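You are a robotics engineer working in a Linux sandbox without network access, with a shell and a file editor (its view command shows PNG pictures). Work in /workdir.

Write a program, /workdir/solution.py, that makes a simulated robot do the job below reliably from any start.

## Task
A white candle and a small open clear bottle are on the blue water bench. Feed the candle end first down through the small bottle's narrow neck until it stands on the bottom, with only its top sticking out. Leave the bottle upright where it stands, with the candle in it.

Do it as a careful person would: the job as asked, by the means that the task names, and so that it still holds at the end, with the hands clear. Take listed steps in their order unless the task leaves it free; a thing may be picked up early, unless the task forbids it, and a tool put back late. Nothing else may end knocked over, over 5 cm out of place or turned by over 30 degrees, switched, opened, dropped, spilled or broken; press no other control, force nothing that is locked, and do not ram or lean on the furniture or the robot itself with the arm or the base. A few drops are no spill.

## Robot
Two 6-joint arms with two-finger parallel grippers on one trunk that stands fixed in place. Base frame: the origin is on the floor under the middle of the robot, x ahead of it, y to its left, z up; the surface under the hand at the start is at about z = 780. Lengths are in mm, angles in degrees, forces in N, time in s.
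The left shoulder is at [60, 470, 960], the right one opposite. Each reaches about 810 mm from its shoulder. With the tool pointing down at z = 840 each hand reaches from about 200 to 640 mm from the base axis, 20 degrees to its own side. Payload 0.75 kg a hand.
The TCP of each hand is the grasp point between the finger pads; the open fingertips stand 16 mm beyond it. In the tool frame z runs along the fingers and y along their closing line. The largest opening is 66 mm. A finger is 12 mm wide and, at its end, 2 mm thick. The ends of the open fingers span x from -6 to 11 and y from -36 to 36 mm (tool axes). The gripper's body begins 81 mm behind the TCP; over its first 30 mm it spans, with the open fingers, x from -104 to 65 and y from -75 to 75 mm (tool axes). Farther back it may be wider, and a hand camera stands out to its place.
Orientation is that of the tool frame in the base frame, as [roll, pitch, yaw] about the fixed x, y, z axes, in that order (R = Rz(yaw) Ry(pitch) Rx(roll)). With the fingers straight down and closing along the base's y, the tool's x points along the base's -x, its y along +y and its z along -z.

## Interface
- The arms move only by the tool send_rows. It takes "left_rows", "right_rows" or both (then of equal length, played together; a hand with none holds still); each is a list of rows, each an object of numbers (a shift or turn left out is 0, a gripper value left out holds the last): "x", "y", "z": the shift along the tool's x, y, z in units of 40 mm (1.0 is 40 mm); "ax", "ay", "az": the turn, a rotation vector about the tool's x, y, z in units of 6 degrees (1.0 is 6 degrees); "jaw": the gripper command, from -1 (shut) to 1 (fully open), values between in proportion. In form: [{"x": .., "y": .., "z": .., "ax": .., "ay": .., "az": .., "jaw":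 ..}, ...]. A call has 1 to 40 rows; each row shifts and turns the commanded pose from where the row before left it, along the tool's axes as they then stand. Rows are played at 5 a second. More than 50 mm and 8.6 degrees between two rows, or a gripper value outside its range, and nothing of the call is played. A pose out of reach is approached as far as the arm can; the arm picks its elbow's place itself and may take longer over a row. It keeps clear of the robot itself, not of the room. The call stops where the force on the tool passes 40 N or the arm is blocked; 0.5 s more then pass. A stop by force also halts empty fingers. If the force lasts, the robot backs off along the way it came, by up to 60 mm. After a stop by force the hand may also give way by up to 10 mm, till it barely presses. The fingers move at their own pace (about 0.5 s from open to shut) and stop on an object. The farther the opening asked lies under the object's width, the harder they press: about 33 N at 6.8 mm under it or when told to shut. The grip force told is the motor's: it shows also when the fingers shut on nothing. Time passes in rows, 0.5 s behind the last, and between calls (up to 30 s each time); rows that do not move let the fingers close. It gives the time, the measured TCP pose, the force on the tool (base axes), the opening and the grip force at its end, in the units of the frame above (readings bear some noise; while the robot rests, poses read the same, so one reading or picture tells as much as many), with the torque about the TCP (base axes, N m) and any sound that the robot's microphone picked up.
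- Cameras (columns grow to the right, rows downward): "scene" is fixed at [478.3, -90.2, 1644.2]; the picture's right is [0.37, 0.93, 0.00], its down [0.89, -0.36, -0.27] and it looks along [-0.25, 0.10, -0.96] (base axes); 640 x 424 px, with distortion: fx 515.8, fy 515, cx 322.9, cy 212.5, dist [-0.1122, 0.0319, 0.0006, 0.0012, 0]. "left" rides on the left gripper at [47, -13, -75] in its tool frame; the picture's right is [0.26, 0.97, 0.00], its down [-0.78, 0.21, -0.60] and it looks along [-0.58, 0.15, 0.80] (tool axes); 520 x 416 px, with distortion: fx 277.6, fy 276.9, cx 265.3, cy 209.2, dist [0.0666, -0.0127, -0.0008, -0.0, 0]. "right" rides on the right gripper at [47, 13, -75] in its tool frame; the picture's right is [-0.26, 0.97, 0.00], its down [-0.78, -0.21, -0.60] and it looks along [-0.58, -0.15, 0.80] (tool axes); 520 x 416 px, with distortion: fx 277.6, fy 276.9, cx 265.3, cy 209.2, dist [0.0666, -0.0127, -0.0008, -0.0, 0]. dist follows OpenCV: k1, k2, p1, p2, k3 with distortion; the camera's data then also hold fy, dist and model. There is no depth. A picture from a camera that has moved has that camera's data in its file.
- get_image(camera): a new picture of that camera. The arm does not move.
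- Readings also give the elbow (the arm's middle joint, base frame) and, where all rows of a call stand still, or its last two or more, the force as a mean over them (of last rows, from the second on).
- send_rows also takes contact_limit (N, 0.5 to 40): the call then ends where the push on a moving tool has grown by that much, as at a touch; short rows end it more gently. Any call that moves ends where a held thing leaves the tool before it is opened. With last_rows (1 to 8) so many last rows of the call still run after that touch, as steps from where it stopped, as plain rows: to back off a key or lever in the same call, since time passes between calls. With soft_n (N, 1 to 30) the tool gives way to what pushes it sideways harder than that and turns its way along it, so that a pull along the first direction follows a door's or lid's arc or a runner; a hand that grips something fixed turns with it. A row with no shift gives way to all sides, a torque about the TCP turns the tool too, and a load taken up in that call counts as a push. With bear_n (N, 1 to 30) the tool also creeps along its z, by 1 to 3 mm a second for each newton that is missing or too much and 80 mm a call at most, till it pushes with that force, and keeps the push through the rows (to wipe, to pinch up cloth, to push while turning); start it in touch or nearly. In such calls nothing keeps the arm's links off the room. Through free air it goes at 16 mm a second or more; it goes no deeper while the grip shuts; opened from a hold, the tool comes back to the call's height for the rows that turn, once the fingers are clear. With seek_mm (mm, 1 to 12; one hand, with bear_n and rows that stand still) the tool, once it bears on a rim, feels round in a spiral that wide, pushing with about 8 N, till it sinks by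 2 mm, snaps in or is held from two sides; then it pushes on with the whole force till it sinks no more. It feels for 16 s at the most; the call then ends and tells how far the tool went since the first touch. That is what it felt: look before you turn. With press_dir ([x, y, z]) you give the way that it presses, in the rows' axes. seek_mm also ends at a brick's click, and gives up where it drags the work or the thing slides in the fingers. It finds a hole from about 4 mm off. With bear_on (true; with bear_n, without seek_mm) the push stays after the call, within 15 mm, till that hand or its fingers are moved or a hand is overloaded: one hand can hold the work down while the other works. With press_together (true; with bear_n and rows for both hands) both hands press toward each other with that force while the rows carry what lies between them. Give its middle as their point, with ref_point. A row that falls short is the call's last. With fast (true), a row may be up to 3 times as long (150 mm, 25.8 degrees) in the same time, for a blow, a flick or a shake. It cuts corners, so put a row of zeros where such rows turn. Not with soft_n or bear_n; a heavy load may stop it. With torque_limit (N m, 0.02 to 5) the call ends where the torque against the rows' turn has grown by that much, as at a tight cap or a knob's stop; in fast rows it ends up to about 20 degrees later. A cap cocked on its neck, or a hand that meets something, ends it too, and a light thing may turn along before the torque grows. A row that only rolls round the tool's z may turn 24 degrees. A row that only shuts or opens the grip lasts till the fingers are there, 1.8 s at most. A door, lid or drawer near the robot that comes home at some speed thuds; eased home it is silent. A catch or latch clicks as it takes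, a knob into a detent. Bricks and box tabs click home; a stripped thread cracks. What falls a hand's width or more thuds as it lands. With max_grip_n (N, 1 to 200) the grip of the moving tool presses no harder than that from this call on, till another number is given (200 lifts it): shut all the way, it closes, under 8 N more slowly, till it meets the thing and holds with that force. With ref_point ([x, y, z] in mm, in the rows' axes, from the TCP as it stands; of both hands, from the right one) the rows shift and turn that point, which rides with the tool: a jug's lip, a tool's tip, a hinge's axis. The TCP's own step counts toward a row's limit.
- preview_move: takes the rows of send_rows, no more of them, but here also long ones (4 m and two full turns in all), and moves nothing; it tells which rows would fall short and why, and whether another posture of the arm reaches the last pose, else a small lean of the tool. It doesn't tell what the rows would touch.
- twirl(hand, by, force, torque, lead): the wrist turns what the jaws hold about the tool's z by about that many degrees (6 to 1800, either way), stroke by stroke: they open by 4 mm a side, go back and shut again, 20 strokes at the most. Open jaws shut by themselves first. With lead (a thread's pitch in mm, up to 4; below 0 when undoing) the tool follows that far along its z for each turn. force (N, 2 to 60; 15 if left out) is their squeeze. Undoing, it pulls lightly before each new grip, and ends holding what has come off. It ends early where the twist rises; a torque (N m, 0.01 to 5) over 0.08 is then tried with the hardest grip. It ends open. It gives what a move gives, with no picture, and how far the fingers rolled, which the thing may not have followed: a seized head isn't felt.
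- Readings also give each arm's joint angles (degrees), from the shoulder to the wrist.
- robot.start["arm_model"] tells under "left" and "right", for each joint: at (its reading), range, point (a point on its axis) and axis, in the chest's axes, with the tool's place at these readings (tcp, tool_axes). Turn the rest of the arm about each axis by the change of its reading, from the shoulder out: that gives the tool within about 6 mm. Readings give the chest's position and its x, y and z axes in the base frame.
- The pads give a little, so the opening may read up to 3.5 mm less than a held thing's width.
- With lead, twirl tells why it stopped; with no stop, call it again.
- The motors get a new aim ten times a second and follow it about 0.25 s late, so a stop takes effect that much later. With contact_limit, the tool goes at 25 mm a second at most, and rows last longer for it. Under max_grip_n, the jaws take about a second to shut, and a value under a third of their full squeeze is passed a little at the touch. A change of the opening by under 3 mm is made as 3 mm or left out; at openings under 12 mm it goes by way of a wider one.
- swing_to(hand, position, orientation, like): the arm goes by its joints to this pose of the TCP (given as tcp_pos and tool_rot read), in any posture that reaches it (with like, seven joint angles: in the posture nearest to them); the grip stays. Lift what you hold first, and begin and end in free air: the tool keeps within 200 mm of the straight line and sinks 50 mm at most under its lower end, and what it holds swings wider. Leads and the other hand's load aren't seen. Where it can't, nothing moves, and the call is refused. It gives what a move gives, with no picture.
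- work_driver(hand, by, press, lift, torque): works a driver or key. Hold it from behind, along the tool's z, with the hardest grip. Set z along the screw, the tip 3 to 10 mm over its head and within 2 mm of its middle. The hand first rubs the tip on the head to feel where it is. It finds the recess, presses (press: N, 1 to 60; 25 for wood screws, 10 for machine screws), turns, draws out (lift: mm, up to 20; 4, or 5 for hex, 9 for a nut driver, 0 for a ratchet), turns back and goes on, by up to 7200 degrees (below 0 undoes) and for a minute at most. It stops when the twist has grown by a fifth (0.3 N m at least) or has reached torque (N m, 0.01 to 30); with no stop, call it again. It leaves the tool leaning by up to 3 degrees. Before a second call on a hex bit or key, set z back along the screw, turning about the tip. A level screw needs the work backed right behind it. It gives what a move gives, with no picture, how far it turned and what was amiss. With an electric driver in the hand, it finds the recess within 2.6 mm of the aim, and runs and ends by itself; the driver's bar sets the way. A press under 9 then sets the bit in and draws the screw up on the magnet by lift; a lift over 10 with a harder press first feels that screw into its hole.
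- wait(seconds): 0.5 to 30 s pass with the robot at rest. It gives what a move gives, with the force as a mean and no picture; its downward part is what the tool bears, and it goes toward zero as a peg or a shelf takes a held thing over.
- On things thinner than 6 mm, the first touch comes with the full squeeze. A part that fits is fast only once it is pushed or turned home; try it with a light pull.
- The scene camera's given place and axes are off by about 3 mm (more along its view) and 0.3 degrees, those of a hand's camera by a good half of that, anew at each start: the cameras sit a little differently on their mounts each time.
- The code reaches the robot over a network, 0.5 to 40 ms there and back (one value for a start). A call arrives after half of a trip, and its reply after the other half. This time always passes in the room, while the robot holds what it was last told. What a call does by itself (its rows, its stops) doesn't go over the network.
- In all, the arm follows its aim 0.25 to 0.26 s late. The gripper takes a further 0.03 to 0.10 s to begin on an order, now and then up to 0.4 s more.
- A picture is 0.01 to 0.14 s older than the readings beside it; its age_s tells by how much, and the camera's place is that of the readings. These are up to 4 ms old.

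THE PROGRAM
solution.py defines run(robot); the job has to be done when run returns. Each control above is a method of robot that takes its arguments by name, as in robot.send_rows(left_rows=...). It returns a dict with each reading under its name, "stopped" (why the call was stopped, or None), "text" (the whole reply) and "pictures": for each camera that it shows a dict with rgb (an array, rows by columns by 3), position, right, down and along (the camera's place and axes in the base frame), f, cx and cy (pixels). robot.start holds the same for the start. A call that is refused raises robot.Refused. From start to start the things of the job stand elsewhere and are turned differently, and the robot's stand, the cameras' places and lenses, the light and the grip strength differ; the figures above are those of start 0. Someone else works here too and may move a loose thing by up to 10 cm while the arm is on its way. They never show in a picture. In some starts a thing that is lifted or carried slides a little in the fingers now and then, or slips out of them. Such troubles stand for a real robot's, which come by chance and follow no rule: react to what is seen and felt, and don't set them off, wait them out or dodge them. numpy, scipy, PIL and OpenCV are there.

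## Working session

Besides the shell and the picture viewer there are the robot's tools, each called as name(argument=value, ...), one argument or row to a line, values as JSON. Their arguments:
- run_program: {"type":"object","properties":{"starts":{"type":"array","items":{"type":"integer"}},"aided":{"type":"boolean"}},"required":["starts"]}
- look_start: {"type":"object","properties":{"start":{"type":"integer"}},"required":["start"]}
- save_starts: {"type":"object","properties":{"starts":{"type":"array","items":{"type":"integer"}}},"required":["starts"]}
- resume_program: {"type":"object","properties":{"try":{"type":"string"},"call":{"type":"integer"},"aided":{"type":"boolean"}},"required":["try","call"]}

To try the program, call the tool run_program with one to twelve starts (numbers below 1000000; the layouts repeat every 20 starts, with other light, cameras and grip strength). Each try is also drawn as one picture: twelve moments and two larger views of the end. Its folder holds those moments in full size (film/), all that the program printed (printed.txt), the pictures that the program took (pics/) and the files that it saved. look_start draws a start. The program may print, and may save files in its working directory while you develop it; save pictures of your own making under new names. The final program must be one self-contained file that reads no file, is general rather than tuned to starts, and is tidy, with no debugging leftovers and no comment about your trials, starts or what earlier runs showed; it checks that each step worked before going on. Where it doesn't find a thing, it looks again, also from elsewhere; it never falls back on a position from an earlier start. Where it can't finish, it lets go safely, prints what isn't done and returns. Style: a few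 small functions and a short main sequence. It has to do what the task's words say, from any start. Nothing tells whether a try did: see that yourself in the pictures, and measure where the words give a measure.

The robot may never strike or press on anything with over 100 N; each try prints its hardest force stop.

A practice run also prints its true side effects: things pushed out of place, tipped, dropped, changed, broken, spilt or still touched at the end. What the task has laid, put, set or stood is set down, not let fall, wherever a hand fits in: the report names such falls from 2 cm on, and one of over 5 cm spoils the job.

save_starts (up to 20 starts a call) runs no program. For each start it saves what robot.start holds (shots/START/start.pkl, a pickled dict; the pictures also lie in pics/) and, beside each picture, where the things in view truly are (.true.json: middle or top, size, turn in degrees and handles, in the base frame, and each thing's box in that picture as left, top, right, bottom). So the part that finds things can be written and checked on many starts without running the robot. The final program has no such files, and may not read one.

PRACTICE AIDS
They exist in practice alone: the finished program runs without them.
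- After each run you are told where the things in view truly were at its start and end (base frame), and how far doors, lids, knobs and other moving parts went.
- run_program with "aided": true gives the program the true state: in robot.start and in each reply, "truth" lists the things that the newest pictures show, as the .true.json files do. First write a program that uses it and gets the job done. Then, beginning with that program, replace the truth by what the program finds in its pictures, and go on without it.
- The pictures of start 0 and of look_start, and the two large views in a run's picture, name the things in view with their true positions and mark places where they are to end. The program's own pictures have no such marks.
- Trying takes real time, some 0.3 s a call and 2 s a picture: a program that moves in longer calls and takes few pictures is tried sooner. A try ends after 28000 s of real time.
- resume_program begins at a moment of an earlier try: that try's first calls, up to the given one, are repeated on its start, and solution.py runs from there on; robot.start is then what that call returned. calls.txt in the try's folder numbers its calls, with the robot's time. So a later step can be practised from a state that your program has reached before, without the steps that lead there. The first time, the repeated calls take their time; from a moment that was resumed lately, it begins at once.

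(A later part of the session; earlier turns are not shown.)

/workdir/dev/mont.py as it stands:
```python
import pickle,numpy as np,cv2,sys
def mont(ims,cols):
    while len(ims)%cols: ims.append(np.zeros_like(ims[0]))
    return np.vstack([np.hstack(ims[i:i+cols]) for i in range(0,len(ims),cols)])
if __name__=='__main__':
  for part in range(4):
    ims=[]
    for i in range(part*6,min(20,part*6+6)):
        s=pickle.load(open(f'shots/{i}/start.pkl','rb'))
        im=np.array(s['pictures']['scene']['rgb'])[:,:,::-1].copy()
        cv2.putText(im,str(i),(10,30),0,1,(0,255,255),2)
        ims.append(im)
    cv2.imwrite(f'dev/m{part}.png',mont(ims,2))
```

View /workdir/dev/z.png

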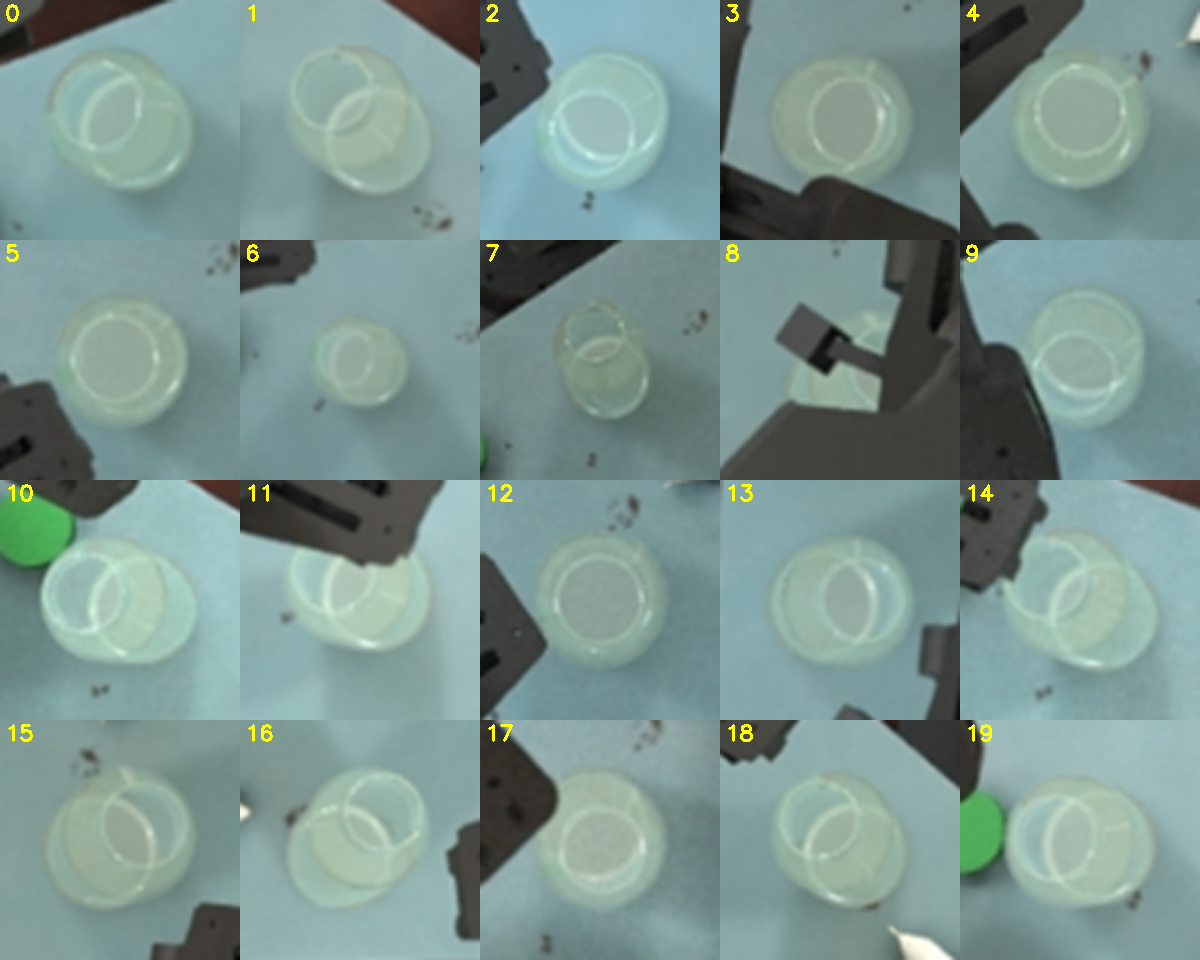

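View /workdir/dev/z2.png

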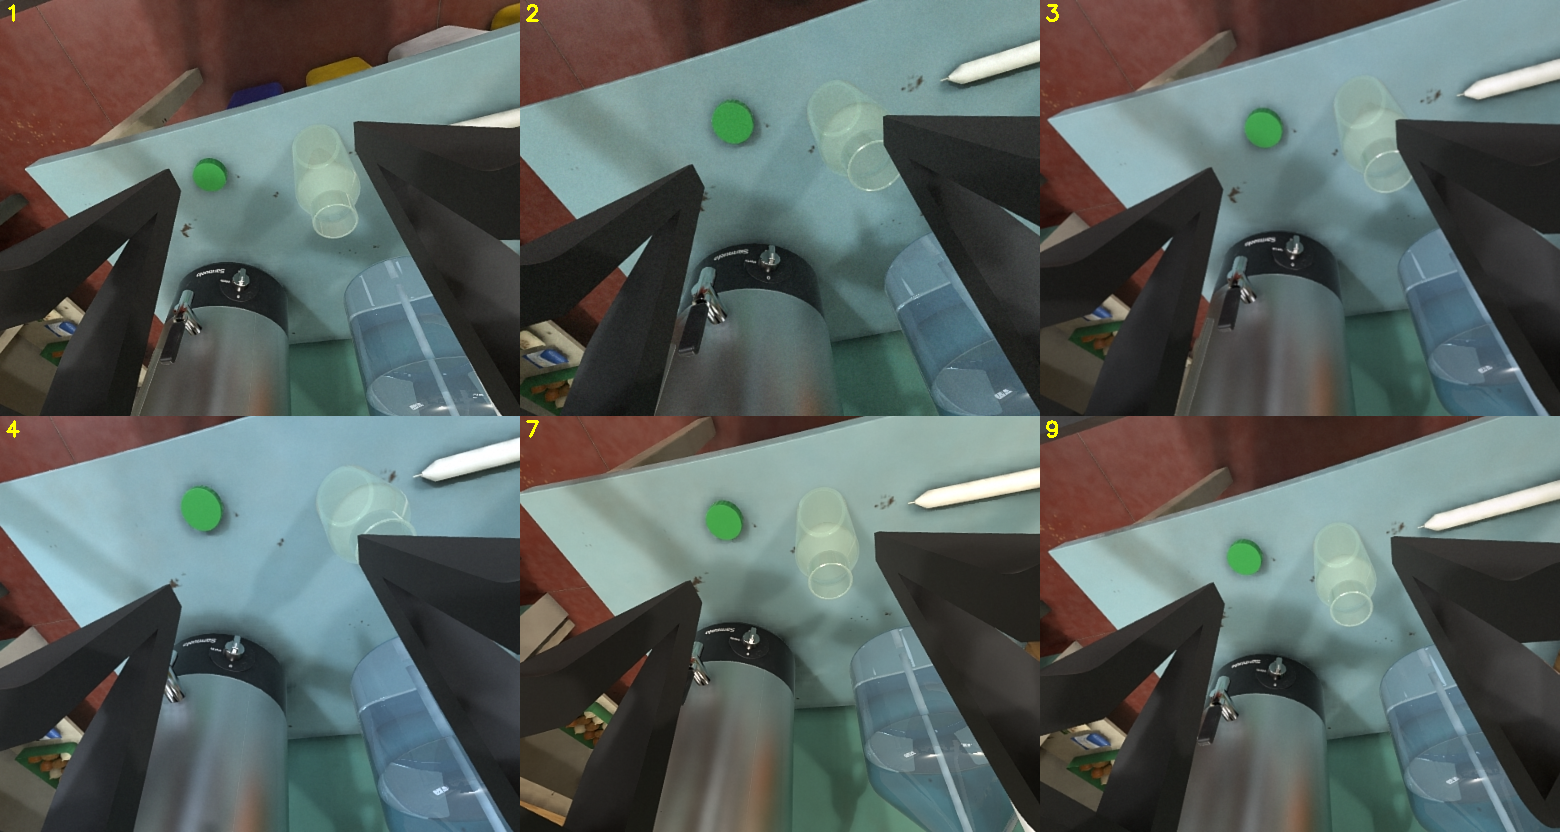

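```bash
cd /workdir; cat > dev/lib.py <<'E'
import pickle,numpy as np,cv2,json
from scipy.spatial.transform import Rotation as Rot
from mont import mont
def load(i):
    s=pickle.load(open(f'/workdir/shots/{i}/start.pkl','rb'))
    T={c:{t['name']:t for t in json.load(open(f'/workdir/shots/{i}/pics/000_{c}.true.json'))['things']} for c in['scene','left','right']}
    return s,T
def axes(p): return np.array([p['right'],p['down'],p['along']],float)
def K(p): return np.array([[p['f'],0,p['cx']],[0,p.get('fy',p['f']),p['cy']],[0,0,1.]])
def proj(p,X):
    X=np.atleast_2d(np.array(X,float))
    c=(X-np.array(p['position']))@axes(p).T
    return cv2.projectPoints(c,np.zeros(3),np.zeros(3),K(p),np.array(p['dist'],float))[0].reshape(-1,2)
def ray(p,uv):
    n=cv2.undistortPoints(np.array(uv,float).reshape(-1,1,2),K(p),np.array(p['dist'],float)).reshape(-1,2)
    d=np.c_[n,np.ones(len(n))]@axes(p)
    return d/np.linalg.norm(d,axis=1,keepdims=True)
def onz(p,uv,z):
    d=ray(p,uv);o=np.array(p['position'])
    return o+d*((z-o[2])/d[:,2:3])
E
cat > dev/a1.py <<'E'
from lib import *
np.set_printoptions(precision=1,suppress=True)
for i in range(20):
    s,T=load(i)
    out=f'{i:2d} '
    for c in['scene','right','left']:
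        p=s['pictures'][c]
        for n in (['bottle cap'] if c!='left' else ['candle']):
            t=T[c].get(n)
            if t and 'box' in t:
                b=t['box'];uv=np.array([(b[0]+b[2])/2,(b[1]+b[3])/2])
                q=proj(p,t['centre'])[0]
                out+=f'{c} {n} d={uv-q} | '
    print(out, s['pictures']['right']['f'],s['pictures']['scene']['f'],s['pictures']['right']['rgb'].shape,s['pictures']['scene']['rgb'].shape)
    for h in ['left','right']:
        R=Rot.from_euler('xyz',s[h+'_tool_rot'],degrees=True).as_matrix();p=s['pictures'][h]
        if i<5: print('     ',h,R.T@(p['position']-np.array(s[h+'_tcp_pos'])),np.round(R.T@p['along']*100))
E
python3 dev/a1.py
```

```text
 0 scene bottle cap d=[ 2.2 -2.9] | right bottle cap d=[-12.1   4.1] | left candle d=[ 0.1 -2.5] |  277.6 515.8 (416, 520, 3) (424, 640, 3)
      left [ 46.5 -13.  -75.9] [-58.  15.  80.]
      right [ 47.   12.2 -76.3] [-58. -15.  80.]
 1 scene bottle cap d=[-0.6  2. ] | right bottle cap d=[ 7.3 -2.8] | left candle d=[ 7.2 -8.6] |  277.6 501.3 (416, 520, 3) (424, 640, 3)
      left [ 46.4 -12.1 -75.9] [-58.  15.  80.]
      right [ 46.6  12.6 -76.2] [-58. -15.  80.]
 2 scene bottle cap d=[5.5 0.8] | right bottle cap d=[-9.9 14.4] | left candle d=[20.5 12.9] |  277.6 515.8 (416, 520, 3) (424, 640, 3)
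      left [ 48.2 -12.4 -75.6] [-58.  15.  80.]
      right [ 47.3  12.9 -76.8] [-58. -15.  80.]
 3 scene bottle cap d=[-3.6  2.7] | right bottle cap d=[ -8.3 -12.6] | left candle d=[-14.1 -10.7] |  277.6 515.8 (416, 520, 3) (424, 640, 3)
      left [ 46.7 -12.  -75.5] [-58.  15.  80.]
      right [ 46.6  12.5 -76.7] [-58. -15.  80.]
 4 scene bottle cap d=[1.3 6.1] | right bottle cap d=[10.3 -4.6] | left candle d=[  5.1 -28. ] |  277.6 515.8 (416, 520, 3) (424, 640, 3)
      left [ 47.7 -12.4 -75.6] [-58.  15.  80.]
      right [ 46.9  12.7 -76.2] [-58. -15.  80.]
 5 scene bottle cap d=[ 0.1 -3.8] | right bottle cap d=[-5.4 13.9] | left candle d=[15.4 13.2] |  277.6 511.1 (416, 520, 3) (424, 640, 3)
 6 scene bottle cap d=[6.7 0.6] | right bottle cap d=[-0.1 13. ] | left candle d=[-7.  -1.4] |  277.6 515.8 (416, 520, 3) (424, 640, 3)
 7 scene bottle cap d=[1.2 1.6] | right bottle cap d=[ -7.  -37.9] | left candle d=[ 3.6 -3.6] |  277.6 515.8 (416, 520, 3) (424, 640, 3)
 8 right bottle cap d=[-11.7   0. ] | left candle d=[58.3 58.1] |  277.6 515.8 (416, 520, 3) (424, 640, 3)
 9 scene bottle cap d=[-3.5  1.1] | right bottle cap d=[-4.1 -0.9] | left candle d=[0.1 8. ] |  277.6 515.8 (416, 520, 3) (424, 640, 3)
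10 scene bottle cap d=[-4.   2.5] | right bottle cap d=[-10.5  -8.7] | left candle d=[-7.1  3.9] |  277.6 515.8 (416, 520, 3) (424, 640, 3)
11 right bottle cap d=[-2.2  4. ] | left candle d=[-4.9  1.1] |  277.6 515.8 (416, 520, 3) (424, 640, 3)
12 right bottle cap d=[  0.2 -12.5] | left candle d=[13.5 22.1] |  277.6 515.8 (416, 520, 3) (424, 640, 3)
13 scene bottle cap d=[ 0.9 -3.5] | right bottle cap d=[-12.7 -12.8] | left candle d=[-10.4   2.8] |  277.6 515.8 (416, 520, 3) (424, 640, 3)
14 scene bottle cap d=[-3.6 -0.4] | right bottle cap d=[-8.8 -7.5] | left candle d=[-2.2  9.5] |  277.6 515.8 (416, 520, 3) (424, 640, 3)
15 scene bottle cap d=[-2.2 -9. ] | right bottle cap d=[-15.2   7. ] | left candle d=[ 1.7 -3.6] |  277.6 515.8 (416, 520, 3) (424, 640, 3)
16 right bottle cap d=[ -6.4 -12.3] |  277.6 515.8 (416, 520, 3) (424, 640, 3)
17 scene bottle cap d=[0.1 2.1] | right bottle cap d=[4.6 4.8] | left candle d=[-0.   0.8] |  277.6 515.8 (416, 520, 3) (424, 640, 3)
18 right bottle cap d=[ -5.9 -12.2] | left candle d=[ 7.9 13. ] |  277.6 475.5 (416, 520, 3) (424, 640, 3)
19 scene bottle cap d=[0.1 1.4] | right bottle cap d=[-15.7   8.2] | left candle d=[25.3 13.1] |  277.6 515.8 (416, 520, 3) (424, 640, 3)
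```

look_start(
  start=4,
)

```text
t: 0.0
left_tcp_pos: [297.6, 192.5, 1085.7]
left_tool_rot: [179.5, -0.4, 179.9]
left_wrist_force: [0.1, 0.8, -0.1]
left_wrist_torque: [-0.04, -0.03, 0.02]
left_gripper_width: 66.0
left_grasp_force: 0.1
left_joint angles: [49.4, 1.8, 0.0, 83.0, 0.0, 95.9, 49.3]
left_elbow: [105.2, 418.1, 1257.9]
right_tcp_pos: [281.1, -71.5, 1060.3]
right_tool_rot: [-179.4, -0.2, 180.0]
right_wrist_force: [0.0, 0.3, 1.1]
right_wrist_torque: [0.03, -0.03, -0.03]
right_gripper_width: 66.0
right_grasp_force: 0.1
right_joint angles: [61.0, 20.5, 0.0, 61.8, -0.1, 98.4, 61.0]
right_elbow: [138.1, -328.9, 1219.9]
chest position: [0.0, 0.0, 959.9]
chest axes: [[1.0, -0.0002, 0.0], [0.0002, 1.0, 0.0], [0.0, 0.0, 1.0]]
pictures: runs/002_start4/pics/000_scene.png, runs/002_start4/pics/000_right.png, runs/002_start4/pics/000_left.png
```

```bash
cd /workdir; cat > dev/kin.py <<'E'
import numpy as np
from scipy.spatial.transform import Rotation as Rot
from scipy.optimize import least_squares
class Arm:
    def __init__(s,start,hand):
        m=start['arm_model'][hand]
        s.at=np.array(m['at']);s.rng=np.array(m['range']);s.pt=np.array(m['point'])+start['chest position'];s.ax=np.array(m['axis'])
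        s.tcp=np.array(m['tcp'])+start['chest position'];s.R=np.array(m['tool_axes']).T
        s.R=Rot.from_matrix(s.R).as_matrix()
        s.idx=[0,1,3,4,5,6]
    def fk(s,q,pts=False):
        R=np.eye(3);t=np.zeros(3);P=[]
        for j in range(7):
            P.append(R@s.pt[j]+t)
            if j==2: continue
            r=Rot.from_rotvec(s.ax[j]*np.radians(q[j]-s.at[j])).as_matrix()
            t=R@(s.pt[j]-r@s.pt[j])+t;R=R@r
        if pts: return np.array(P+[R@s.tcp+t])
        return R@s.tcp+t,R@s.R
    def ik(s,p,R,q0):
        def full(x):
            q=np.zeros(7);q[s.idx]=x;return q
        def res(x):
            a,b=s.fk(full(x));return np.r_[a-p,200*Rot.from_matrix(b@R.T).as_rotvec()]
        lo,hi=s.rng[s.idx].T
        r=least_squares(res,np.clip(np.array(q0,float)[s.idx],lo+1e-3,hi-1e-3),bounds=(lo,hi),max_nfev=100)
        return full(r.x),np.linalg.norm(r.fun)
def frame(z,x):
    z=np.array(z,float);z/=np.linalg.norm(z);x=np.array(x,float);x=x-z*(x@z);x/=np.linalg.norm(x)
    return np.c_[x,np.cross(z,x),z]
E
cat > dev/a2.py <<'E'
from lib import *
from kin import *
np.set_printoptions(precision=0,suppress=True,linewidth=150)
s,T=load(0)
for h in ['left','right']:
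    A=Arm(s,h); sg=1 if h=='left' else -1
    for g in [(420,5),(320,105),(420,55),(320,5),(370,55)]:
      for a in [-20,0,20,35,50]:
        z=np.array([0,np.sin(np.radians(a)),-np.cos(np.radians(a))])
        o=''
        for xs in (1,-1):
            R=frame(z,[0,xs,0]); best=None
            for q7 in (-120,0,120):
                q0=A.at.copy();q0[6]=q7
                q,e=A.ik(np.array([*g,790.]),R,q0)
                if best is None or e<best[1]-.01: best=(q,e)
            o+=f' x={xs:+d}y {best[0]} e={best[1]:.0f} |'
        print(h,g,a,o)
E
python3 dev/a2.py
```

```text
left (420, 5) -20  x=+1y [ 48.  49.   0.  67.  17.  50. -52.] e=0 | x=-1y [ 48.  49.   0.  67.  17.  50. 128.] e=0 |
left (420, 5) 0  x=+1y [ 52.  62.   0.  38.  -0.  79. -38.] e=0 | x=-1y [ 52.  62.   0.  38.   0.  79. 142.] e=0 |
left (420, 5) 20  x=+1y [ 56.  70.   0.  24. -11.  96. -35.] e=30 | x=-1y [ 56.  70.   0.  24. -11.  96. 145.] e=30 |
left (420, 5) 35  x=+1y [ 59.  70.   0.  26. -19. 101. -35.] e=61 | x=-1y [ 58.  70.   0.  26. -19. 101. 145.] e=61 |
left (420, 5) 50  x=+1y [ 61.  70.   0.  29. -27. 106. -36.] e=91 | x=-1y [ 61.  70.   0.  29. -27. 106. 144.] e=90 |
left (320, 105) -20  x=+1y [ 49.  28.   0. 110.  27.  30. -63.] e=0 | x=-1y [ 49.  28.   0. 110.  27.  30. 117.] e=0 |
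left (320, 105) 0  x=+1y [ 55.  33.   0.  95.  -0.  51. -35.] e=0 | x=-1y [ 55.  33.   0.  96.   0.  51. 144.] e=0 |
left (320, 105) 20  x=+1y [ 59.  44.   0.  78. -10.  76. -27.] e=0 | x=-1y [ 59.  44.   0.  78. -10.  76. 153.] e=0 |
left (320, 105) 35  x=+1y [ 62.  54.   0.  63. -16.  95. -25.] e=0 | x=-1y [ 62.  54.   0.  63. -16.  95. 155.] e=0 |
left (320, 105) 50  x=+1y [ 63.  67.   0.  44. -22. 115. -28.] e=0 | x=-1y [ 63.  67.   0.  44. -22. 114. 153.] e=0 |
left (420, 55) -20  x=+1y [ 44.  43.   0.  80.  20.  45. -59.] e=0 | x=-1y [ 44.  43.   0.  80.  20.  45. 121.] e=0 |
left (420, 55) 0  x=+1y [ 49.  51.   0.  61.  -0.  68. -41.] e=0 | x=-1y [ 49.  51.   0.  61.   0.  68. 139.] e=0 |
left (420, 55) 20  x=+1y [ 53.  70.   0.  25. -12. 100. -37.] e=1 | x=-1y [ 53.  70.   0.  25. -12. 100. 143.] e=1 |
left (420, 55) 35  x=+1y [ 56.  70.   0.  28. -20. 105. -36.] e=31 | x=-1y [ 56.  70.   0.  28. -20. 105. 144.] e=31 |
left (420, 55) 50  x=+1y [ 58.  70.   0.  31. -28. 109. -37.] e=60 | x=-1y [ 58.  70.   0.  31. -28. 109. 143.] e=60 |
left (320, 5) -20  x=+1y [ 57.  39.   0.  88.  18.  38. -46.] e=0 | x=-1y [ 57.  39.   0.  88.  18.  38. 134.] e=0 |
left (320, 5) 0  x=+1y [ 61.  48.   0.  68.  -0.  65. -29.] e=0 | x=-1y [ 61.  48.   0.  68.   0.  65. 151.] e=0 |
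left (320, 5) 20  x=+1y [ 64.  66.   0.  34.  -9.  98. -26.] e=0 | x=-1y [ 64.  66.   0.  34.  -9.  98. 154.] e=0 |
left (320, 5) 35  x=+1y [ 66.  70.   0.  28. -15. 109. -26.] e=27 | x=-1y [ 66.  70.   0.  28. -15. 109. 154.] e=27 |
left (320, 5) 50  x=+1y [ 68.  70.   0.  31. -21. 114. -27.] e=59 | x=-1y [ 68.  70.   0.  31. -21. 114. 153.] e=59 |
left (370, 55) -20  x=+1y [ 48.  37.   0.  91.  21.  39. -57.] e=0 | x=-1y [ 48.  37.   0.  91.  21.  39. 123.] e=0 |
left (370, 55) 0  x=+1y [ 53.  45.   0.  73.  -0.  62. -37.] e=0 | x=-1y [ 53.  45.   0.  73.   0.  62. 143.] e=0 |
left (370, 55) 20  x=+1y [ 57.  59.   0.  48. -11.  90. -31.] e=0 | x=-1y [ 57.  59.   0.  48. -11.  90. 149.] e=0 |
left (370, 55) 35  x=+1y [ 60.  70.   0.  29. -18. 109. -32.] e=12 | x=-1y [ 60.  70.   0.  29. -18. 109. 148.] e=12 |
left (370, 55) 50  x=+1y [ 62.  70.   0.  32. -25. 113. -33.] e=42 | x=-1y [ 62.  70.   0.  32. -25. 113. 147.] e=42 |
right (420, 5) -20  x=+1y [ 57.  70.   0.  24. -11.  95. 146.] e=36 | x=-1y [ 57.  70.   0.  24. -11.  95. -34.] e=36 |
right (420, 5) 0  x=+1y [ 53.  66.   0.  31.   0.  83. 143.] e=0 | x=-1y [ 53.  66.   0.  31.  -0.  83. -37.] e=0 |
right (420, 5) 20  x=+1y [ 48.  51.   0.  64.  17.  51. 129.] e=0 | x=-1y [ 48.  51.   0.  64.  17.  51. -51.] e=0 |
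right (420, 5) 35  x=+1y [  45.   47.    0.   77. -138.  -38.  -75.] e=0 | x=-1y [ 45.  47.   0.  77.  42.  38. -75.] e=0 |
right (420, 5) 50  x=+1y [  42.   47.    0.   85. -103.  -36. -110.] e=0 | x=-1y [  42.   47.    0.   85.   77.   36. -110.] e=0 |
right (320, 105) -20  x=+1y [ 68.  70.   0.  23.  -8.  92. 157.] e=66 | x=-1y [ 68.  70.   0.  23.  -8.  92. -23.] e=66 |
right (320, 105) 0  x=+1y [ 66.  70.   0.  23.   0.  83. 156.] e=21 | x=-1y [ 66.  70.   0.  23.  -0.  83. -24.] e=21 |
right (320, 105) 20  x=+1y [ 63.  57.   0.  51.  11.  54. 148.] e=0 | x=-1y [ 63.  57.   0.  51.  11.  54. -32.] e=0 |
right (320, 105) 35  x=+1y [ 61.  51.   0.  70.  32.  32. 127.] e=0 | x=-1y [ 61.  51.   0.  70.  32.  32. -52.] e=0 |
right (320, 105) 50  x=+1y [  58.   49.    0.   81. -100.  -24. -100.] e=0 | x=-1y [  58.   49.    0.   81.   80.   24. -100.] e=0 |
right (420, 55) -20  x=+1y [ 59.  70.   0.  23. -10.  90. 148.] e=66 | x=-1y [ 59.  70.   0.  23. -11.  90. -32.] e=66 |
right (420, 55) 0  x=+1y [ 56.  70.   0.  23.   0.  82. 145.] e=25 | x=-1y [ 56.  70.   0.  23.  -0.  82. -34.] e=25 |
right (420, 55) 20  x=+1y [ 52.  61.   0.  44.  14.  60. 136.] e=0 | x=-1y [ 52.  61.   0.  44.  14.  60. -44.] e=0 |
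right (420, 55) 35  x=+1y [  49.   54.    0.   63. -145.  -41.  -64.] e=0 | x=-1y [ 49.  54.   0.  63.  35.  41. -64.] e=0 |
right (420, 55) 50  x=+1y [  46.   53.    0.   73. -110.  -35.  -98.] e=0 | x=-1y [ 46.  53.   0.  73.  70.  35. -98.] e=0 |
right (320, 5) -20  x=+1y [ 64.  70.   0.  25.  -9. 102. 154.] e=1 | x=-1y [ 64.  70.   0.  25.  -9. 102. -26.] e=1 |
right (320, 5) 0  x=+1y [ 61.  49.   0.  64.   0.  66. 151.] e=0 | x=-1y [ 61.  49.   0.  64.  -0.  66. -29.] e=0 |
right (320, 5) 20  x=+1y [ 57.  40.   0.  86.  17.  39. 135.] e=0 | x=-1y [ 57.  40.   0.  86.  17.  39. -45.] e=0 |
right (320, 5) 35  x=+1y [  54.   37.    0.   97. -128.  -25.  -80.] e=0 | x=-1y [ 54.  37.   0.  97.  52.  25. -80.] e=0 |
right (320, 5) 50  x=+1y [  51.   38.    0.  104.  -80.  -29. -129.] e=0 | x=-1y [  51.   38.    0.  105.  100.   29. -129.] e=0 |
right (370, 55) -20  x=+1y [ 62.  70.   0.  24.  -9.  94. 152.] e=49 | x=-1y [ 62.  70.   0.  24.  -9.  94. -28.] e=49 |
right (370, 55) 0  x=+1y [ 59.  70.   0.  23.   0.  86. 149.] e=5 | x=-1y [ 59.  70.   0.  23.  -0.  86. -31.] e=6 |
right (370, 55) 20  x=+1y [ 56.  53.   0.  60.  14.  51. 138.] e=0 | x=-1y [ 56.  53.   0.  60.  14.  51. -42.] e=0 |
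right (370, 55) 35  x=+1y [  53.   48.    0.   75. -142.  -34.  -65.] e=0 | x=-1y [ 53.  48.   0.  75.  38.  34. -65.] e=0 |
right (370, 55) 50  x=+1y [  50.   47.    0.   85. -100.  -30. -107.] e=0 | x=-1y [  50.   47.    0.   85.   80.   30. -107.] e=0 |
```

```bash
cd /workdir; cat > dev/exp_base.py <<'E'
import pickle,os
import numpy as np
from scipy.spatial.transform import Rotation as Rot
np.set_printoptions(precision=1,suppress=True,linewidth=170)
LOG=[]
def frame(z,x):
    z=np.array(z,float);z/=np.linalg.norm(z);x=np.array(x,float);x=x-z*(x@z);x/=np.linalg.norm(x)
    return np.c_[x,np.cross(z,x),z]
def pose(r,h): return np.array(r[h+'_tcp_pos'],float),Rot.from_euler('xyz',r[h+'_tool_rot'],degrees=True).as_matrix()
def rows_between(p0,R0,p1,R1,step=30,turn=7,jaw=None):
    rv=Rot.from_matrix(R0.T@R1).as_rotvec()
    n=max(1,int(np.ceil(max(np.linalg.norm(p1-p0)/step,np.degrees(np.linalg.norm(rv))/turn))))
    rows=[]
    for i in range(n):
        R=R0@Rot.from_rotvec(rv*i/n).as_matrix()
        d=R.T@(p1-p0)/n/40;a=np.degrees(rv)/n/6
        rows.append(dict(zip(['x','y','z','ax','ay','az'],map(float,[*d,*a]))))
        if jaw is not None: rows[-1]['jaw']=jaw
    return rows
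class Bot:
    def __init__(s,robot):
        s.robot=robot;s.r=robot.start;LOG.append(('start',robot.start));s.cmd={h:pose(s.r,h) for h in('left','right')}
    def note(s,tag,r):
        LOG.append((tag,r))
        if 'left_tcp_pos' in r: s.r=r
        return r
    def move(s,h,p,R=None,tag='',step=30,turn=7,jaw=None,**kw):
        p0,R0=s.cmd[h];R=R0 if R is None else R;p=np.array(p,float)
        rows=rows_between(p0,R0,p,R,step,turn,jaw)
        for i in range(0,len(rows),40):
            r=s.note(tag,s.robot.send_rows(**{h+'_rows':rows[i:i+40]},**kw))
        s.cmd[h]=(p,R)
        q,Q=pose(r,h)
        print(f'{len(LOG)-1} {tag} t={r["t"]} {h} cmd {p} err {q-p} roterr {np.degrees(Rot.from_matrix(Q@R.T).as_rotvec())} F {r[h+"_wrist_force"]} w {r[h+"_gripper_width"]} q {r[h+"_joint angles"]} stopped {r["stopped"]} pics {list(r.get("pictures",{}))}')
        return r
    def jaw(s,h,v,**kw):
        r=s.note('jaw',s.robot.send_rows(**{h+'_rows':[{'jaw':v}]},**kw));print(len(LOG)-1,'jaw',r[h+'_gripper_width'],r[h+'_grasp_force'],r['stopped'],r[h+'_tcp_pos']);return r
    def pic(s,c):
        r=s.note('pic '+c,s.robot.get_image(camera=c));print(len(LOG)-1,'pic',c);return r
    def truth(s,name):
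        for tag,r in LOG[::-1]:
            for t in r.get('truth') or []:
                if t['name']==name: return t
def run(robot):
    try: main(Bot(robot))
    finally: pickle.dump([(t,dict(r)) for t,r in LOG],open('log.pkl','wb'))
E
cat > dev/e1.py <<'E'
def main(b):
    print(os.getcwd(),os.listdir('.'),os.path.exists('/workdir/dev'))
    c=np.array(b.truth('candle')['centre']);B=np.array(b.truth('school water bottle')['centre'])
    g=c+[0,-72,0]
    p,R=b.cmd['left']
    r=b.move('left',[g[0]-30,g[1]+30,960],frame([0,0,-1],[1,-1,0]) @ np.eye(3) if False else frame([0,0,-1],[0,-1,0]),'over')
    print(r['text']);print(r.keys())
    r=b.pic('scene');print(r['text'],r.keys())
    b.move('left',[g[0],g[1],900],tag='900')
    b.move('left',[g[0],g[1],850],tag='850')
    b.move('left',[g[0],g[1],825],tag='825')
    r=b.move('left',[g[0],g[1],790],tag='touch',contact_limit=6,step=5);print(r['text'])
    b.cmd['left']=pose(r,'left')
    b.move('left',b.cmd['left'][0]+[0,0,2],tag='up2')
    b.jaw('left',-1)
    b.move('left',b.cmd['left'][0]+[0,0,40],tag='lift')
    print(b.truth('candle'))
    az=np.radians(-60);z=[np.cos(az),np.sin(az),0]
    b.move('left',[g[0]-20,g[1],900],tag='lift')
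    b.move('left',[g[0]-20,g[1]+30,1030],frame(z,[0,0,1]),'turn')
    print(b.truth('candle'))
    u=np.array([B[0]-60,B[1]+470,0]);u/=np.linalg.norm(u)
    zt=u*np.sin(np.radians(30))-np.array([0,0,np.cos(np.radians(30))])
    b.move('right',np.array([B[0],B[1],1000])-130*u,frame(zt,-u),'obs')
    b.move('left',[g[0]-20,g[1]+30,1150],tag='up')
    b.move('left',[B[0],B[1],1150],tag='above')
    print(b.truth('candle'))
    b.pic('scene');b.pic('right')
    b.move('left',[B[0],B[1],1130],tag='above')
    print(b.truth('candle'))
    b.pic('scene');b.pic('right')
E
cat dev/exp_base.py dev/e1.py > solution.py
```

```text
(no output)
```

run_program(
  starts=[0],
  aided=true,
)

```text
start 0: the program ran to its end; ended at 21 s after 19 calls; force stops 0; side effects: none; picture: runs/003_start0/film.png
truly, at the start (base frame, mm): candle middle [420.0, 70.0, 789.0], turned 0.0 degrees; school bottle top [391.0, -156.0, 784.0], turned 115.0 degrees; school water bottle middle [391.0, -156.0, 860.0], turned 115.0 degrees; urn tap lever middle [535.0, -340.0, 953.0], turned to 0.0 degrees (shut 0.0, open 60.0); bottle cap middle [400.0, -270.0, 788.0], turned -90.0 degrees; urn heat dial middle [582.0, -280.0, 831.0], turned to 180.0 degrees (shut 180.0, open 0.0); urn middle [665.0, -340.0, 975.0], turned -90.0 degrees; hand-wash bucket tap middle [595.0, 320.0, 1009.0], turned to 0.0 degrees (shut 0.0, open 90.0); catch basin middle [520.0, 320.0, 815.0], turned 134.0 degrees; bottled water with its pump middle [707.0, -10.0, 960.0], turned -90.0 degrees
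truly, at the end (base frame, mm): candle middle [414.0, 69.0, 789.0], turned 2.0 degrees; school bottle top [391.0, -156.0, 784.0], turned 115.0 degrees; school water bottle middle [391.0, -156.0, 860.0], turned 115.0 degrees; bottle cap middle [400.0, -270.0, 788.0], turned -90.0 degrees; urn tap lever middle [535.0, -340.0, 953.0], turned to 0.0 degrees (shut 0.0, open 60.0); urn heat dial middle [582.0, -280.0, 831.0], turned to 180.0 degrees (shut 180.0, open 0.0); bottle pump middle [740.0, -10.0, 1178.0], slid to -0.0 (shut 0.0, open 26.0); bottled water with its pump middle [707.0, -10.0, 960.0], turned -90.0 degrees; water treatment plunger middle [728.0, 150.0, 1106.0], slid to -0.0 (shut 0.0, open 16.0); urn middle [665.0, -340.0, 975.0], turned -90.0 degrees
truly, parts that move: urn tap lever turns from 0 (shut) to 60 (open) degrees: 0 at the start, 0 to 0 on the way, 0 at the end; urn heat dial turns from 180 (shut) to 0 (open) degrees: 180 at the start, 180 to 180 on the way, 180 at the end; hand-wash bucket tap turns from 0 (shut) to 90 (open) degrees: 0 at the start, 0 to 0 on the way, 0 at the end; bottle pump slides from 0 (shut) to 26 (open) mm: -0 at the start, -0 to -0 on the way, -0 at the end; water treatment plunger slides from 0 (shut) to 16 (open) mm: -0 at the start, -0 to -0 on the way, -0 at the end
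 about the tool's z of: [310.0, -30.0]
chest position: [-0.1, 0.1, 959.9]
chest axes: [[1.0, 0.0, 0.0], [0.0, 1.0, 0.0], [0.0, 0.0, 1.0]]
stopped in row 7 (left hand): the force on the tool changed by as much as was asked; the commanded pose now lies on the row's line, as far along as the tool got
7 up2 t=8.7 left cmd [415.5   2.  807.6] err [ 0.   0.  -1.9] roterr [0. 0. 0.] F [0.9, -1.5, -0.8] w 66.0 q [52.7, 61.9, 0.0, 36.4, 0.2, 82.1, 142.8] stopped None pics []
8 jaw 0.0 24.6 None [416.0, 0.5, 813.4]
9 lift t=10.8 left cmd [415.5   2.  847.6] err [ -3.5   3.1 -16.4] roterr [ 1.1  1.  -0.1] F [-1.5, 2.4, -6.2] w 0.0 q [52.7, 60.9, 0.0, 33.4, 0.3, 87.7, 142.7] stopped None pics []
{'name': 'candle', 'centre': [414.0, 69.0, 789.0], 'size': [21.0, 18.0, 200.0], 'yaw': 2.0, 'tilt': 90, 'foot_top_z': [780.0, 798.0], 'handles': [[414.0, 69.0, 789.0]]}
10 lift t=11.9 left cmd [400.  -2. 900.] err [ -1.6   4.6 -18.3] roterr [1.3 1.1 0. ] F [0.5, -1.0, -7.8] w 0.0 q [54.0, 57.5, 0.0, 30.6, 0.3, 94.1, 144.1] stopped None pics []
11 turn t=15.3 left cmd [ 400.   28. 1030.] err [0.5 1.6 4.1] roterr [-0.1 -0.4 -0.2] F [4.0, -3.8, 3.7] w 0.0 q [47.9, 15.3, 0.0, 116.6, 162.0, 43.6, 13.0] stopped None pics []
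{'name': 'candle', 'centre': [414.0, 69.0, 789.0], 'size': [21.0, 18.0, 200.0], 'yaw': 2.0, 'tilt': 90, 'foot_top_z': [780.0, 798.0], 'handles': [[414.0, 69.0, 789.0]]}
12 obs t=17.4 right cmd [ 296.7 -245.5 1000. ] err [ 0.3  0.8 -2. ] roterr [-0.6  0.3 -0. ] F [7.2, 9.6, 3.8] w 66.0 q [43.8, -22.1, 0.0, 129.2, -0.6, 43.5, 0.6] stopped None pics []
13 up t=18.7 left cmd [ 400.   28. 1150.] err [  0.4   1.  -13.8] roterr [0.6 0.8 0.1] F [2.2, -0.9, -8.7] w 0.0 q [48.1, 4.5, 0.0, 108.0, 150.5, 24.5, 27.3] stopped None pics []
14 above t=20.4 left cmd [ 391. -156. 1150.] err [ 0.4 50.1  8.2] roterr [-0.7 -0.6 -0.8] F [-7.1, 16.4, -3.0] w 0.0 q [59.8, 22.7, 0.0, 78.7, 175.4, 12.3, 4.3] stopped None pics []
{'name': 'candle', 'centre': [414.0, 69.0, 789.0], 'size': [21.0, 18.0, 200.0], 'yaw': 2.0, 'tilt': 90, 'foot_top_z': [780.0, 798.0], 'handles': [[414.0, 69.0, 789.0]]}
15 pic scene
16 pic right
17 above t=21.2 left cmd [ 391. -156. 1130.] err [ 0.6 49.3 13.4] roterr [-0.9 -0.7 -0.8] F [1.5, -1.3, 6.9] w 0.0 q [59.8, 23.5, 0.0, 80.4, 176.1, 15.2, 3.6] stopped None pics []
{'name': 'candle', 'centre': [414.0, 69.0, 789.0], 'size': [21.0, 18.0, 200.0], 'yaw': 2.0, 'tilt': 90, 'foot_top_z': [780.0, 798.0], 'handles': [[414.0, 69.0, 789.0]]}
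18 pic scene
19 pic right
```

```bash
cd /workdir/runs/003_start0; ls . pics film; head -c 6000 printed.txt; cat calls.txt | head -30 | cut -c1-200
```

```text
.:
calls.txt
film
film.png
log.pkl
pics
printed.txt
solution.py

film:
00_0s.png
01_3s.png
02_3s.png
03_9s.png
04_15s.png
05_15s.png
06_20s.png
07_20s.png
08_20s.png
09_21s.png
10_21s.png
11_21s.png

pics:
000_left.json
000_left.png
000_right.json
000_right.png
000_scene.json
000_scene.png
002_scene.json
002_scene.png
018_scene.json
018_scene.png
019_right.json
019_right.png
021_scene.json
021_scene.png
022_right.json
022_right.png
/workdir/runs/003_start0 ['.link', 'solution.py', 'printed.txt', 'pics'] True
1 over t=3.1 left cmd [390.  28. 960.] err [-2.8  0.6  4. ] roterr [-0.2  0.  -0.3] F [-16.9, 20.4, -5.5] w 66.0 q [53.4, 43.6, 0.0, 41.2, 0.1, 95.0, 143.1] stopped None pics []
t: 3.1
left_tcp_pos: [387.2, 28.6, 964.0]
left_tool_rot: [180.0, -0.2, -90.3]
left_wrist_force: [-16.9, 20.4, -5.5]
left_wrist_torque: [-0.2, -0.02, -0.01]
left_gripper_width: 66.0
left_grasp_force: 0.0
left_joint angles: [53.4, 43.6, 0.0, 41.2, 0.1, 95.0, 143.1]
left_elbow: [209.1, 269.1, 1136.1]
right_tcp_pos: [357.4, -218.0, 1039.9]
right_tool_rot: [-179.6, -0.5, -179.8]
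right_wrist_force: [2.2, 1.4, 1.5]
right_wrist_torque: [-0.02, 0.05, 0.02]
right_gripper_width: 66.0
right_grasp_force: 0.0
right_joint angles: [40.3, 6.3, 0.0, 86.0, 0.0, 88.4, 40.0]
right_elbow: [130.0, -410.0, 1251.9]
left joints allow a turn about the tool's z of: [310.0, -30.0]
chest position: [-0.1, 0.1, 959.9]
chest axes: [[1.0, 0.0, 0.0], [0.0, 1.0, 0.0], [0.0, 0.0, 1.0]]
dict_keys(['stopped', 'text', 't', 'left_tcp_pos', 'left_tool_rot', 'left_wrist_force', 'left_wrist_torque', 'left_gripper_width', 'left_grasp_force', 'left_joint angles', 'left_elbow', 'right_tcp_pos', 'right_tool_rot', 'right_wrist_force', 'right_wrist_torque', 'right_gripper_width', 'right_grasp_force', 'right_joint angles', 'right_elbow', "left joints allow a turn about the tool's z of", 'chest position', 'chest axes', 'truth', 'pictures'])
2 pic scene
taken dict_keys(['stopped', 'text', 'taken', 'truth', 'pictures'])
3 900 t=4.3 left cmd [420.  -2. 900.] err [-5.   4.  10.2] roterr [-0.3  0.   0. ] F [-6.7, 9.2, 0.5] w 66.0 q [52.8, 62.7, 0.0, 14.8, 0.2, 102.3, 142.8] stopped None pics []
4 850 t=5.3 left cmd [420.  -2. 850.] err [ -6.1   5.6 -11. ] roterr [1.5 1.4 0.1] F [20.7, -26.4, -2.8] w 66.0 q [52.7, 61.8, 0.0, 30.2, 0.2, 89.9, 142.8] stopped None pics []
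5 825 t=6.0 left cmd [420.  -2. 825.] err [-6.1  5.7 -7.2] roterr [1.2 1.1 0.2] F [17.7, -22.6, -0.7] w 66.0 q [52.7, 61.9, 0.0, 34.2, 0.2, 85.5, 142.8] stopped None pics []
6 touch t=8.0 left cmd [420.  -2. 790.] err [-4.5  4.  15.6] roterr [0.3 0.5 0.1] F [-12.7, 17.6, -1.0] w 66.0 q [52.7, 61.9, 0.0, 36.5, 0.2, 82.1, 142.8] stopped stopped in row 7 (left hand): the force on the tool changed by as much as was asked; the commanded pose now lies on the row's line, as far along as the tool got pics []
t: 8.0
left_tcp_pos: [415.5, 2.0, 805.6]
left_tool_rot: [179.5, 0.3, -89.9]
left_wrist_force: [-12.7, 17.6, -1.0]
left_wrist_torque: [-0.25, -0.27, 0.04]
left_gripper_width: 66.0
left_grasp_force: 0.1
left_joint angles: [52.7, 61.9, 0.0, 36.5, 0.2, 82.1, 142.8]
left_elbow: [237.0, 237.1, 1049.0]
right_tcp_pos: [357.3, -218.1, 1039.8]
right_tool_rot: [-179.5, -0.5, -179.8]
right_wrist_force: [0.3, 0.9, 0.9]
right_wrist_torque: [0.02, 0.03, -0.01]
right_gripper_width: 66.0
right_grasp_force: 0.2
right_joint angles: [40.3, 6.3, 0.0, 86.0, 0.0, 88.4, 40.0]
right_elbow: [130.0, -410.0, 1251.9]
left joints allow a turn about the tool's z of: [310.0, -30.0]
chest position: [-0.1, 0.1, 959.9]
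chest axes: [[1.0, 0.0, 0.0], [0.0, 1.0, 0.0], [0.0, 0.0, 1.0]]
stopped in row 7 (left hand): the force on the tool changed by as much as was asked; the commanded pose now lies on the row's line, as far along as the tool got
7 up2 t=8.7 left cmd [415.5   2.  807.6] err [ 0.   0.  -1.9] roterr [0. 0. 0.] F [0.9, -1.5, -0.8] w 66.0 q [52.7, 61.9, 0.0, 36.4, 0.2, 82.1, 142.8] stopped None pics []
8 jaw 0.0 24.6 None [416.0, 0.5, 813.4]
9 lift t=10.8 left cmd [415.5   2.  847.6] err [ -3.5   3.1 -16.4] roterr [ 1.1  1.  -0.1] F [-1.5, 2.4, -6.2] w 0.0 q [52.7, 60.9, 0.0, 33.4, 0.3, 87.7, 142.7] stopped None pics []
{'name': 'candle', 'centre': [414.0, 69.0, 789.0], 'size': [21.0, 18.0, 200.0], 'yaw': 2.0, 'tilt': 90, 'foot_top_z': [780.0, 798.0], 'handles': [[414.0, 69.0, 789.0]]}
10 lift t=11.9 left cmd [400.  -2. 900.] err [ -1.6   4.6 -18.3] roterr [1.3 1.1 0. ] F [0.5, -1.0, -7.8] w 0.0 q [54.0, 57.5, 0.0, 30.6, 0.3, 94.1, 144.1] stopped None pics []
11 turn t=15.3 left cmd [ 400.   28. 1030.] err [0.5 1.6 4.1] roterr [-0.1 -0.4 -0.2] F [4.0, -3.8, 3.7] w 0.0 q [47.9, 15.3, 0.0, 116.6, 162.0, 43.6, 13.0] stopped None pics []
{'name': 'candle', 'centre': [414.0, 69.0, 789.0], 'size': [21.0, 18.0, 200.0], 'yaw': 2.0, 'tilt': 90, 'foot_top_z': [780.0, 798.0], 'handles': [[414.0, 69.0, 789.0]]}
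12 obs t=17.4 right cmd [ 296.7 -245.5 1000. ] err [ 0.3  0.8 -2. ] roterr [-0.6  0.3 -0. ] F [7.2, 9.6, 3.8] w 66.0 q [43.8, -22.1, 0.0, 129.2, -0.6, 43.5, 0.6] stopped None pics []
13 up t=18.7 left cmd [ 400.   28. 1150.] err [  0.4   1.  -13.8] roterr [0.6 0.8 0.1] F [2.2, -0.9, -8.7] w 0.0 q [48.1, 4.5, 0.0, 108.0, 150.5, 24.5, 27.3] stopped None pics []
14 above t=20.4 left cmd [ 391. -156. 1150.] err [ 0.4 50.1  8.2] roterr [-0.7 -0.6 -0.8] F [-7.1, 16.4, -3.0] w 0.0 q [59.8, 22.7, 0.0, 78.7, 175.4, 12.3, 4.3] stopped None pics []
{'name': 'candle', 'centre': [414.0, 69.0, 789.0], 'size': [21.0, 18.0, 200.0], 'yaw': 2.0, 'tilt': 90, 'foot_top_z': [780.0, 798.0], 'handles': [[414.0, 69.0, 789.0]]}
15 pic scene
16 pic right
17 above t=21.2 left cmd [ 391. -156. 1130.] err [ 0.6 49.3 13.4] roterr [-0.9 -0.7 -0.8] F [1.5, -1.3, 6.9] w 0.0 q [59.8, 23.5, 0.0, 80.4, 176.1, 15.2, 3.6] stopped None pics []
{'name': 'candle', 'centre': [414.0, 69.0, 789.0], 'size': [21.0, 18.0, 200.0], 'yaw': 2.0, 'tilt': 90, 'foot_top_z': [780.0, 798.0], 'handles': [[414.0, 69.0, 789.0]]}
18 pic scene
19 pic right
1 3.1 s send_rows
2 3.1 s get_image
3 4.3 s send_rows
4 5.3 s send_rows
5 6.0 s send_rows
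6 8.0 s send_rows
7 8.7 s send_rows
8 9.8 s send_rows
9 10.8 s send_rows
10 11.9 s send_rows
11 15.3 s send_rows
12 17.4 s send_rows
13 18.7 s send_rows
14 20.4 s send_rows
15 20.4 s get_image
16 20.4 s get_image
17 21.2 s send_rows
18 21.2 s get_image
19 21.2 s get_image
```

View /workdir/runs/003_start0/film.png

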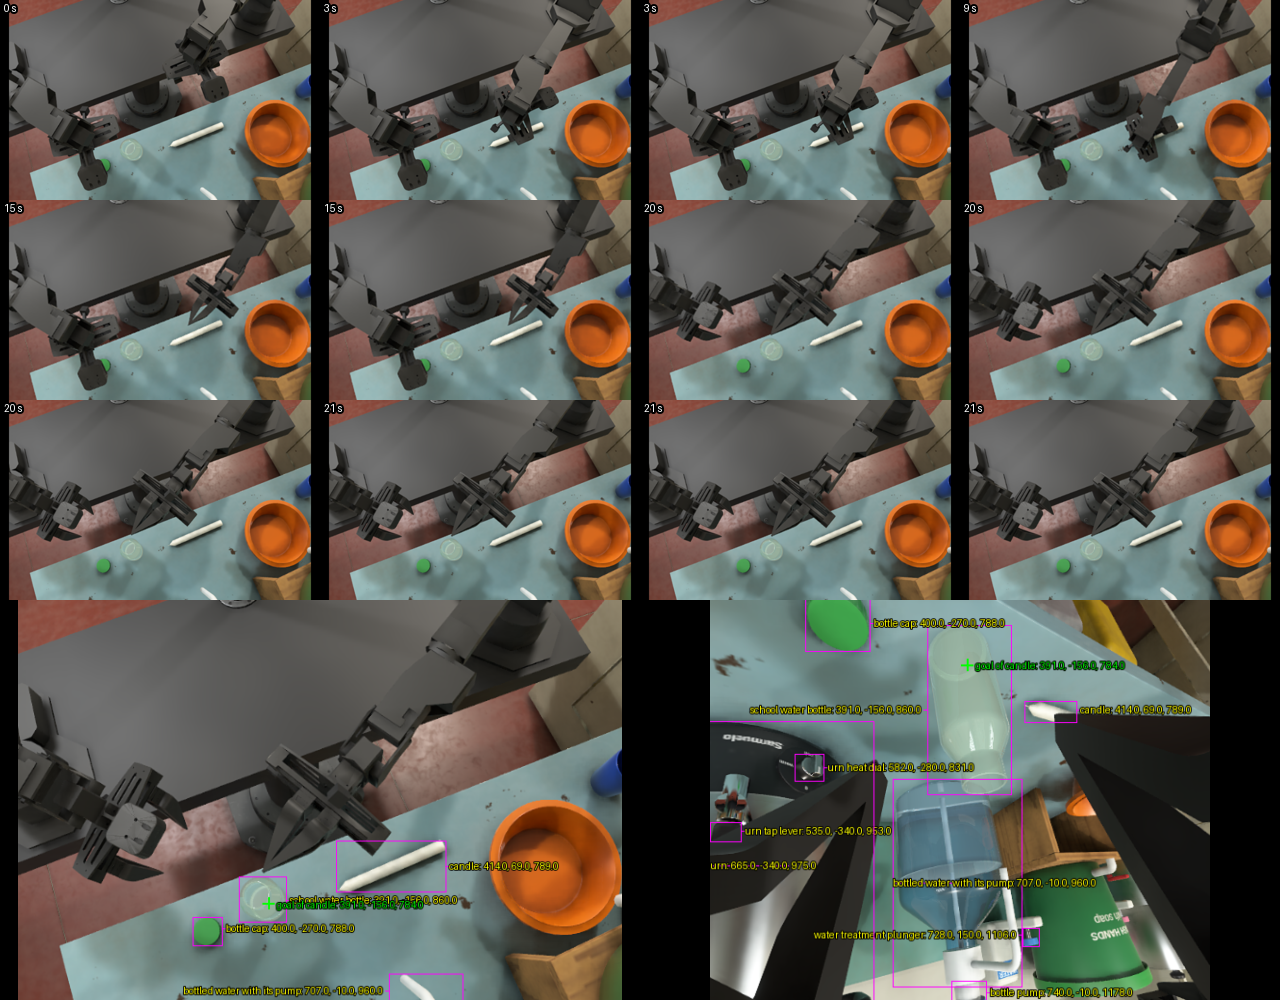

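```bash
cd /workdir; cat > dev/e2.py <<'E'
def main(b):
    CM=[]
    def mv(p,R=None,tag='',**kw):
        r=b.move('left',p,R,tag,**kw);r['cmd']=b.cmd['left'];return r
    print(b.robot.preview_move(left_rows=[{'x':0.1}])['text'])
    print(b.robot.preview_move(left_rows=[{'x':-15}]))
    g=np.array([370,45,900.])
    mv(g,frame([0,0,-1],[0,-1,0]),'over')
    r=b.robot.wait(seconds=2);print(r['text']);r['cmd']=b.cmd['left'];b.note('wait',r)
    for ax in range(3):
        e=np.eye(3)[ax]
        for k in [4,8,12,16,20,16,12,8,4,0,-4,-8,-4,0]:
            mv(g+e*k,tag=f'd{ax}')
    az=np.radians(-78);R=frame([np.cos(az),np.sin(az),0],[0,0,1])
    mv([370,45,1000],tag='up')
    b.move('right',[250,-330,1060],tag='away')
    g=np.array([370,-60,1130.])
    mv(g,R,'turn')
    for ax in range(3):
        e=np.eye(3)[ax]
        for k in [4,8,12,16,20,16,12,8,4,0,-4,-8,-4,0]:
            mv(g+e*k,tag=f'h{ax}')
    mv([370,20,1130])
    for z in range(1120,950,-10): mv([370,20,z],tag='down')
    r=b.robot.wait(seconds=3);print(r['text']);r['cmd']=b.cmd['left'];b.note('wait',r)
    mv([370,20,1130],tag='up')
    mv([370,20,960],tag='down',step=10)
    mv([370,20,1130],tag='up')
    mv([370,20,960],tag='down',step=40)
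    mv([370,20,1130],tag='up')
    r=b.robot.swing_to(hand='left',position=[350,50,1000],orientation=[180,0,-90],like=[53,40,0,50,0,90,143]);print(r['text'])
    r['cmd']=(np.array([350,50,1000.]),frame([0,0,-1],[0,-1,0]));b.note('swing',r);b.cmd['left']=r['cmd']
    mv([350,50,1000],tag='still')
    mv([350,50,950],tag='down')
E
cat dev/exp_base.py dev/e2.py > solution.py
```

```text
(no output)
```

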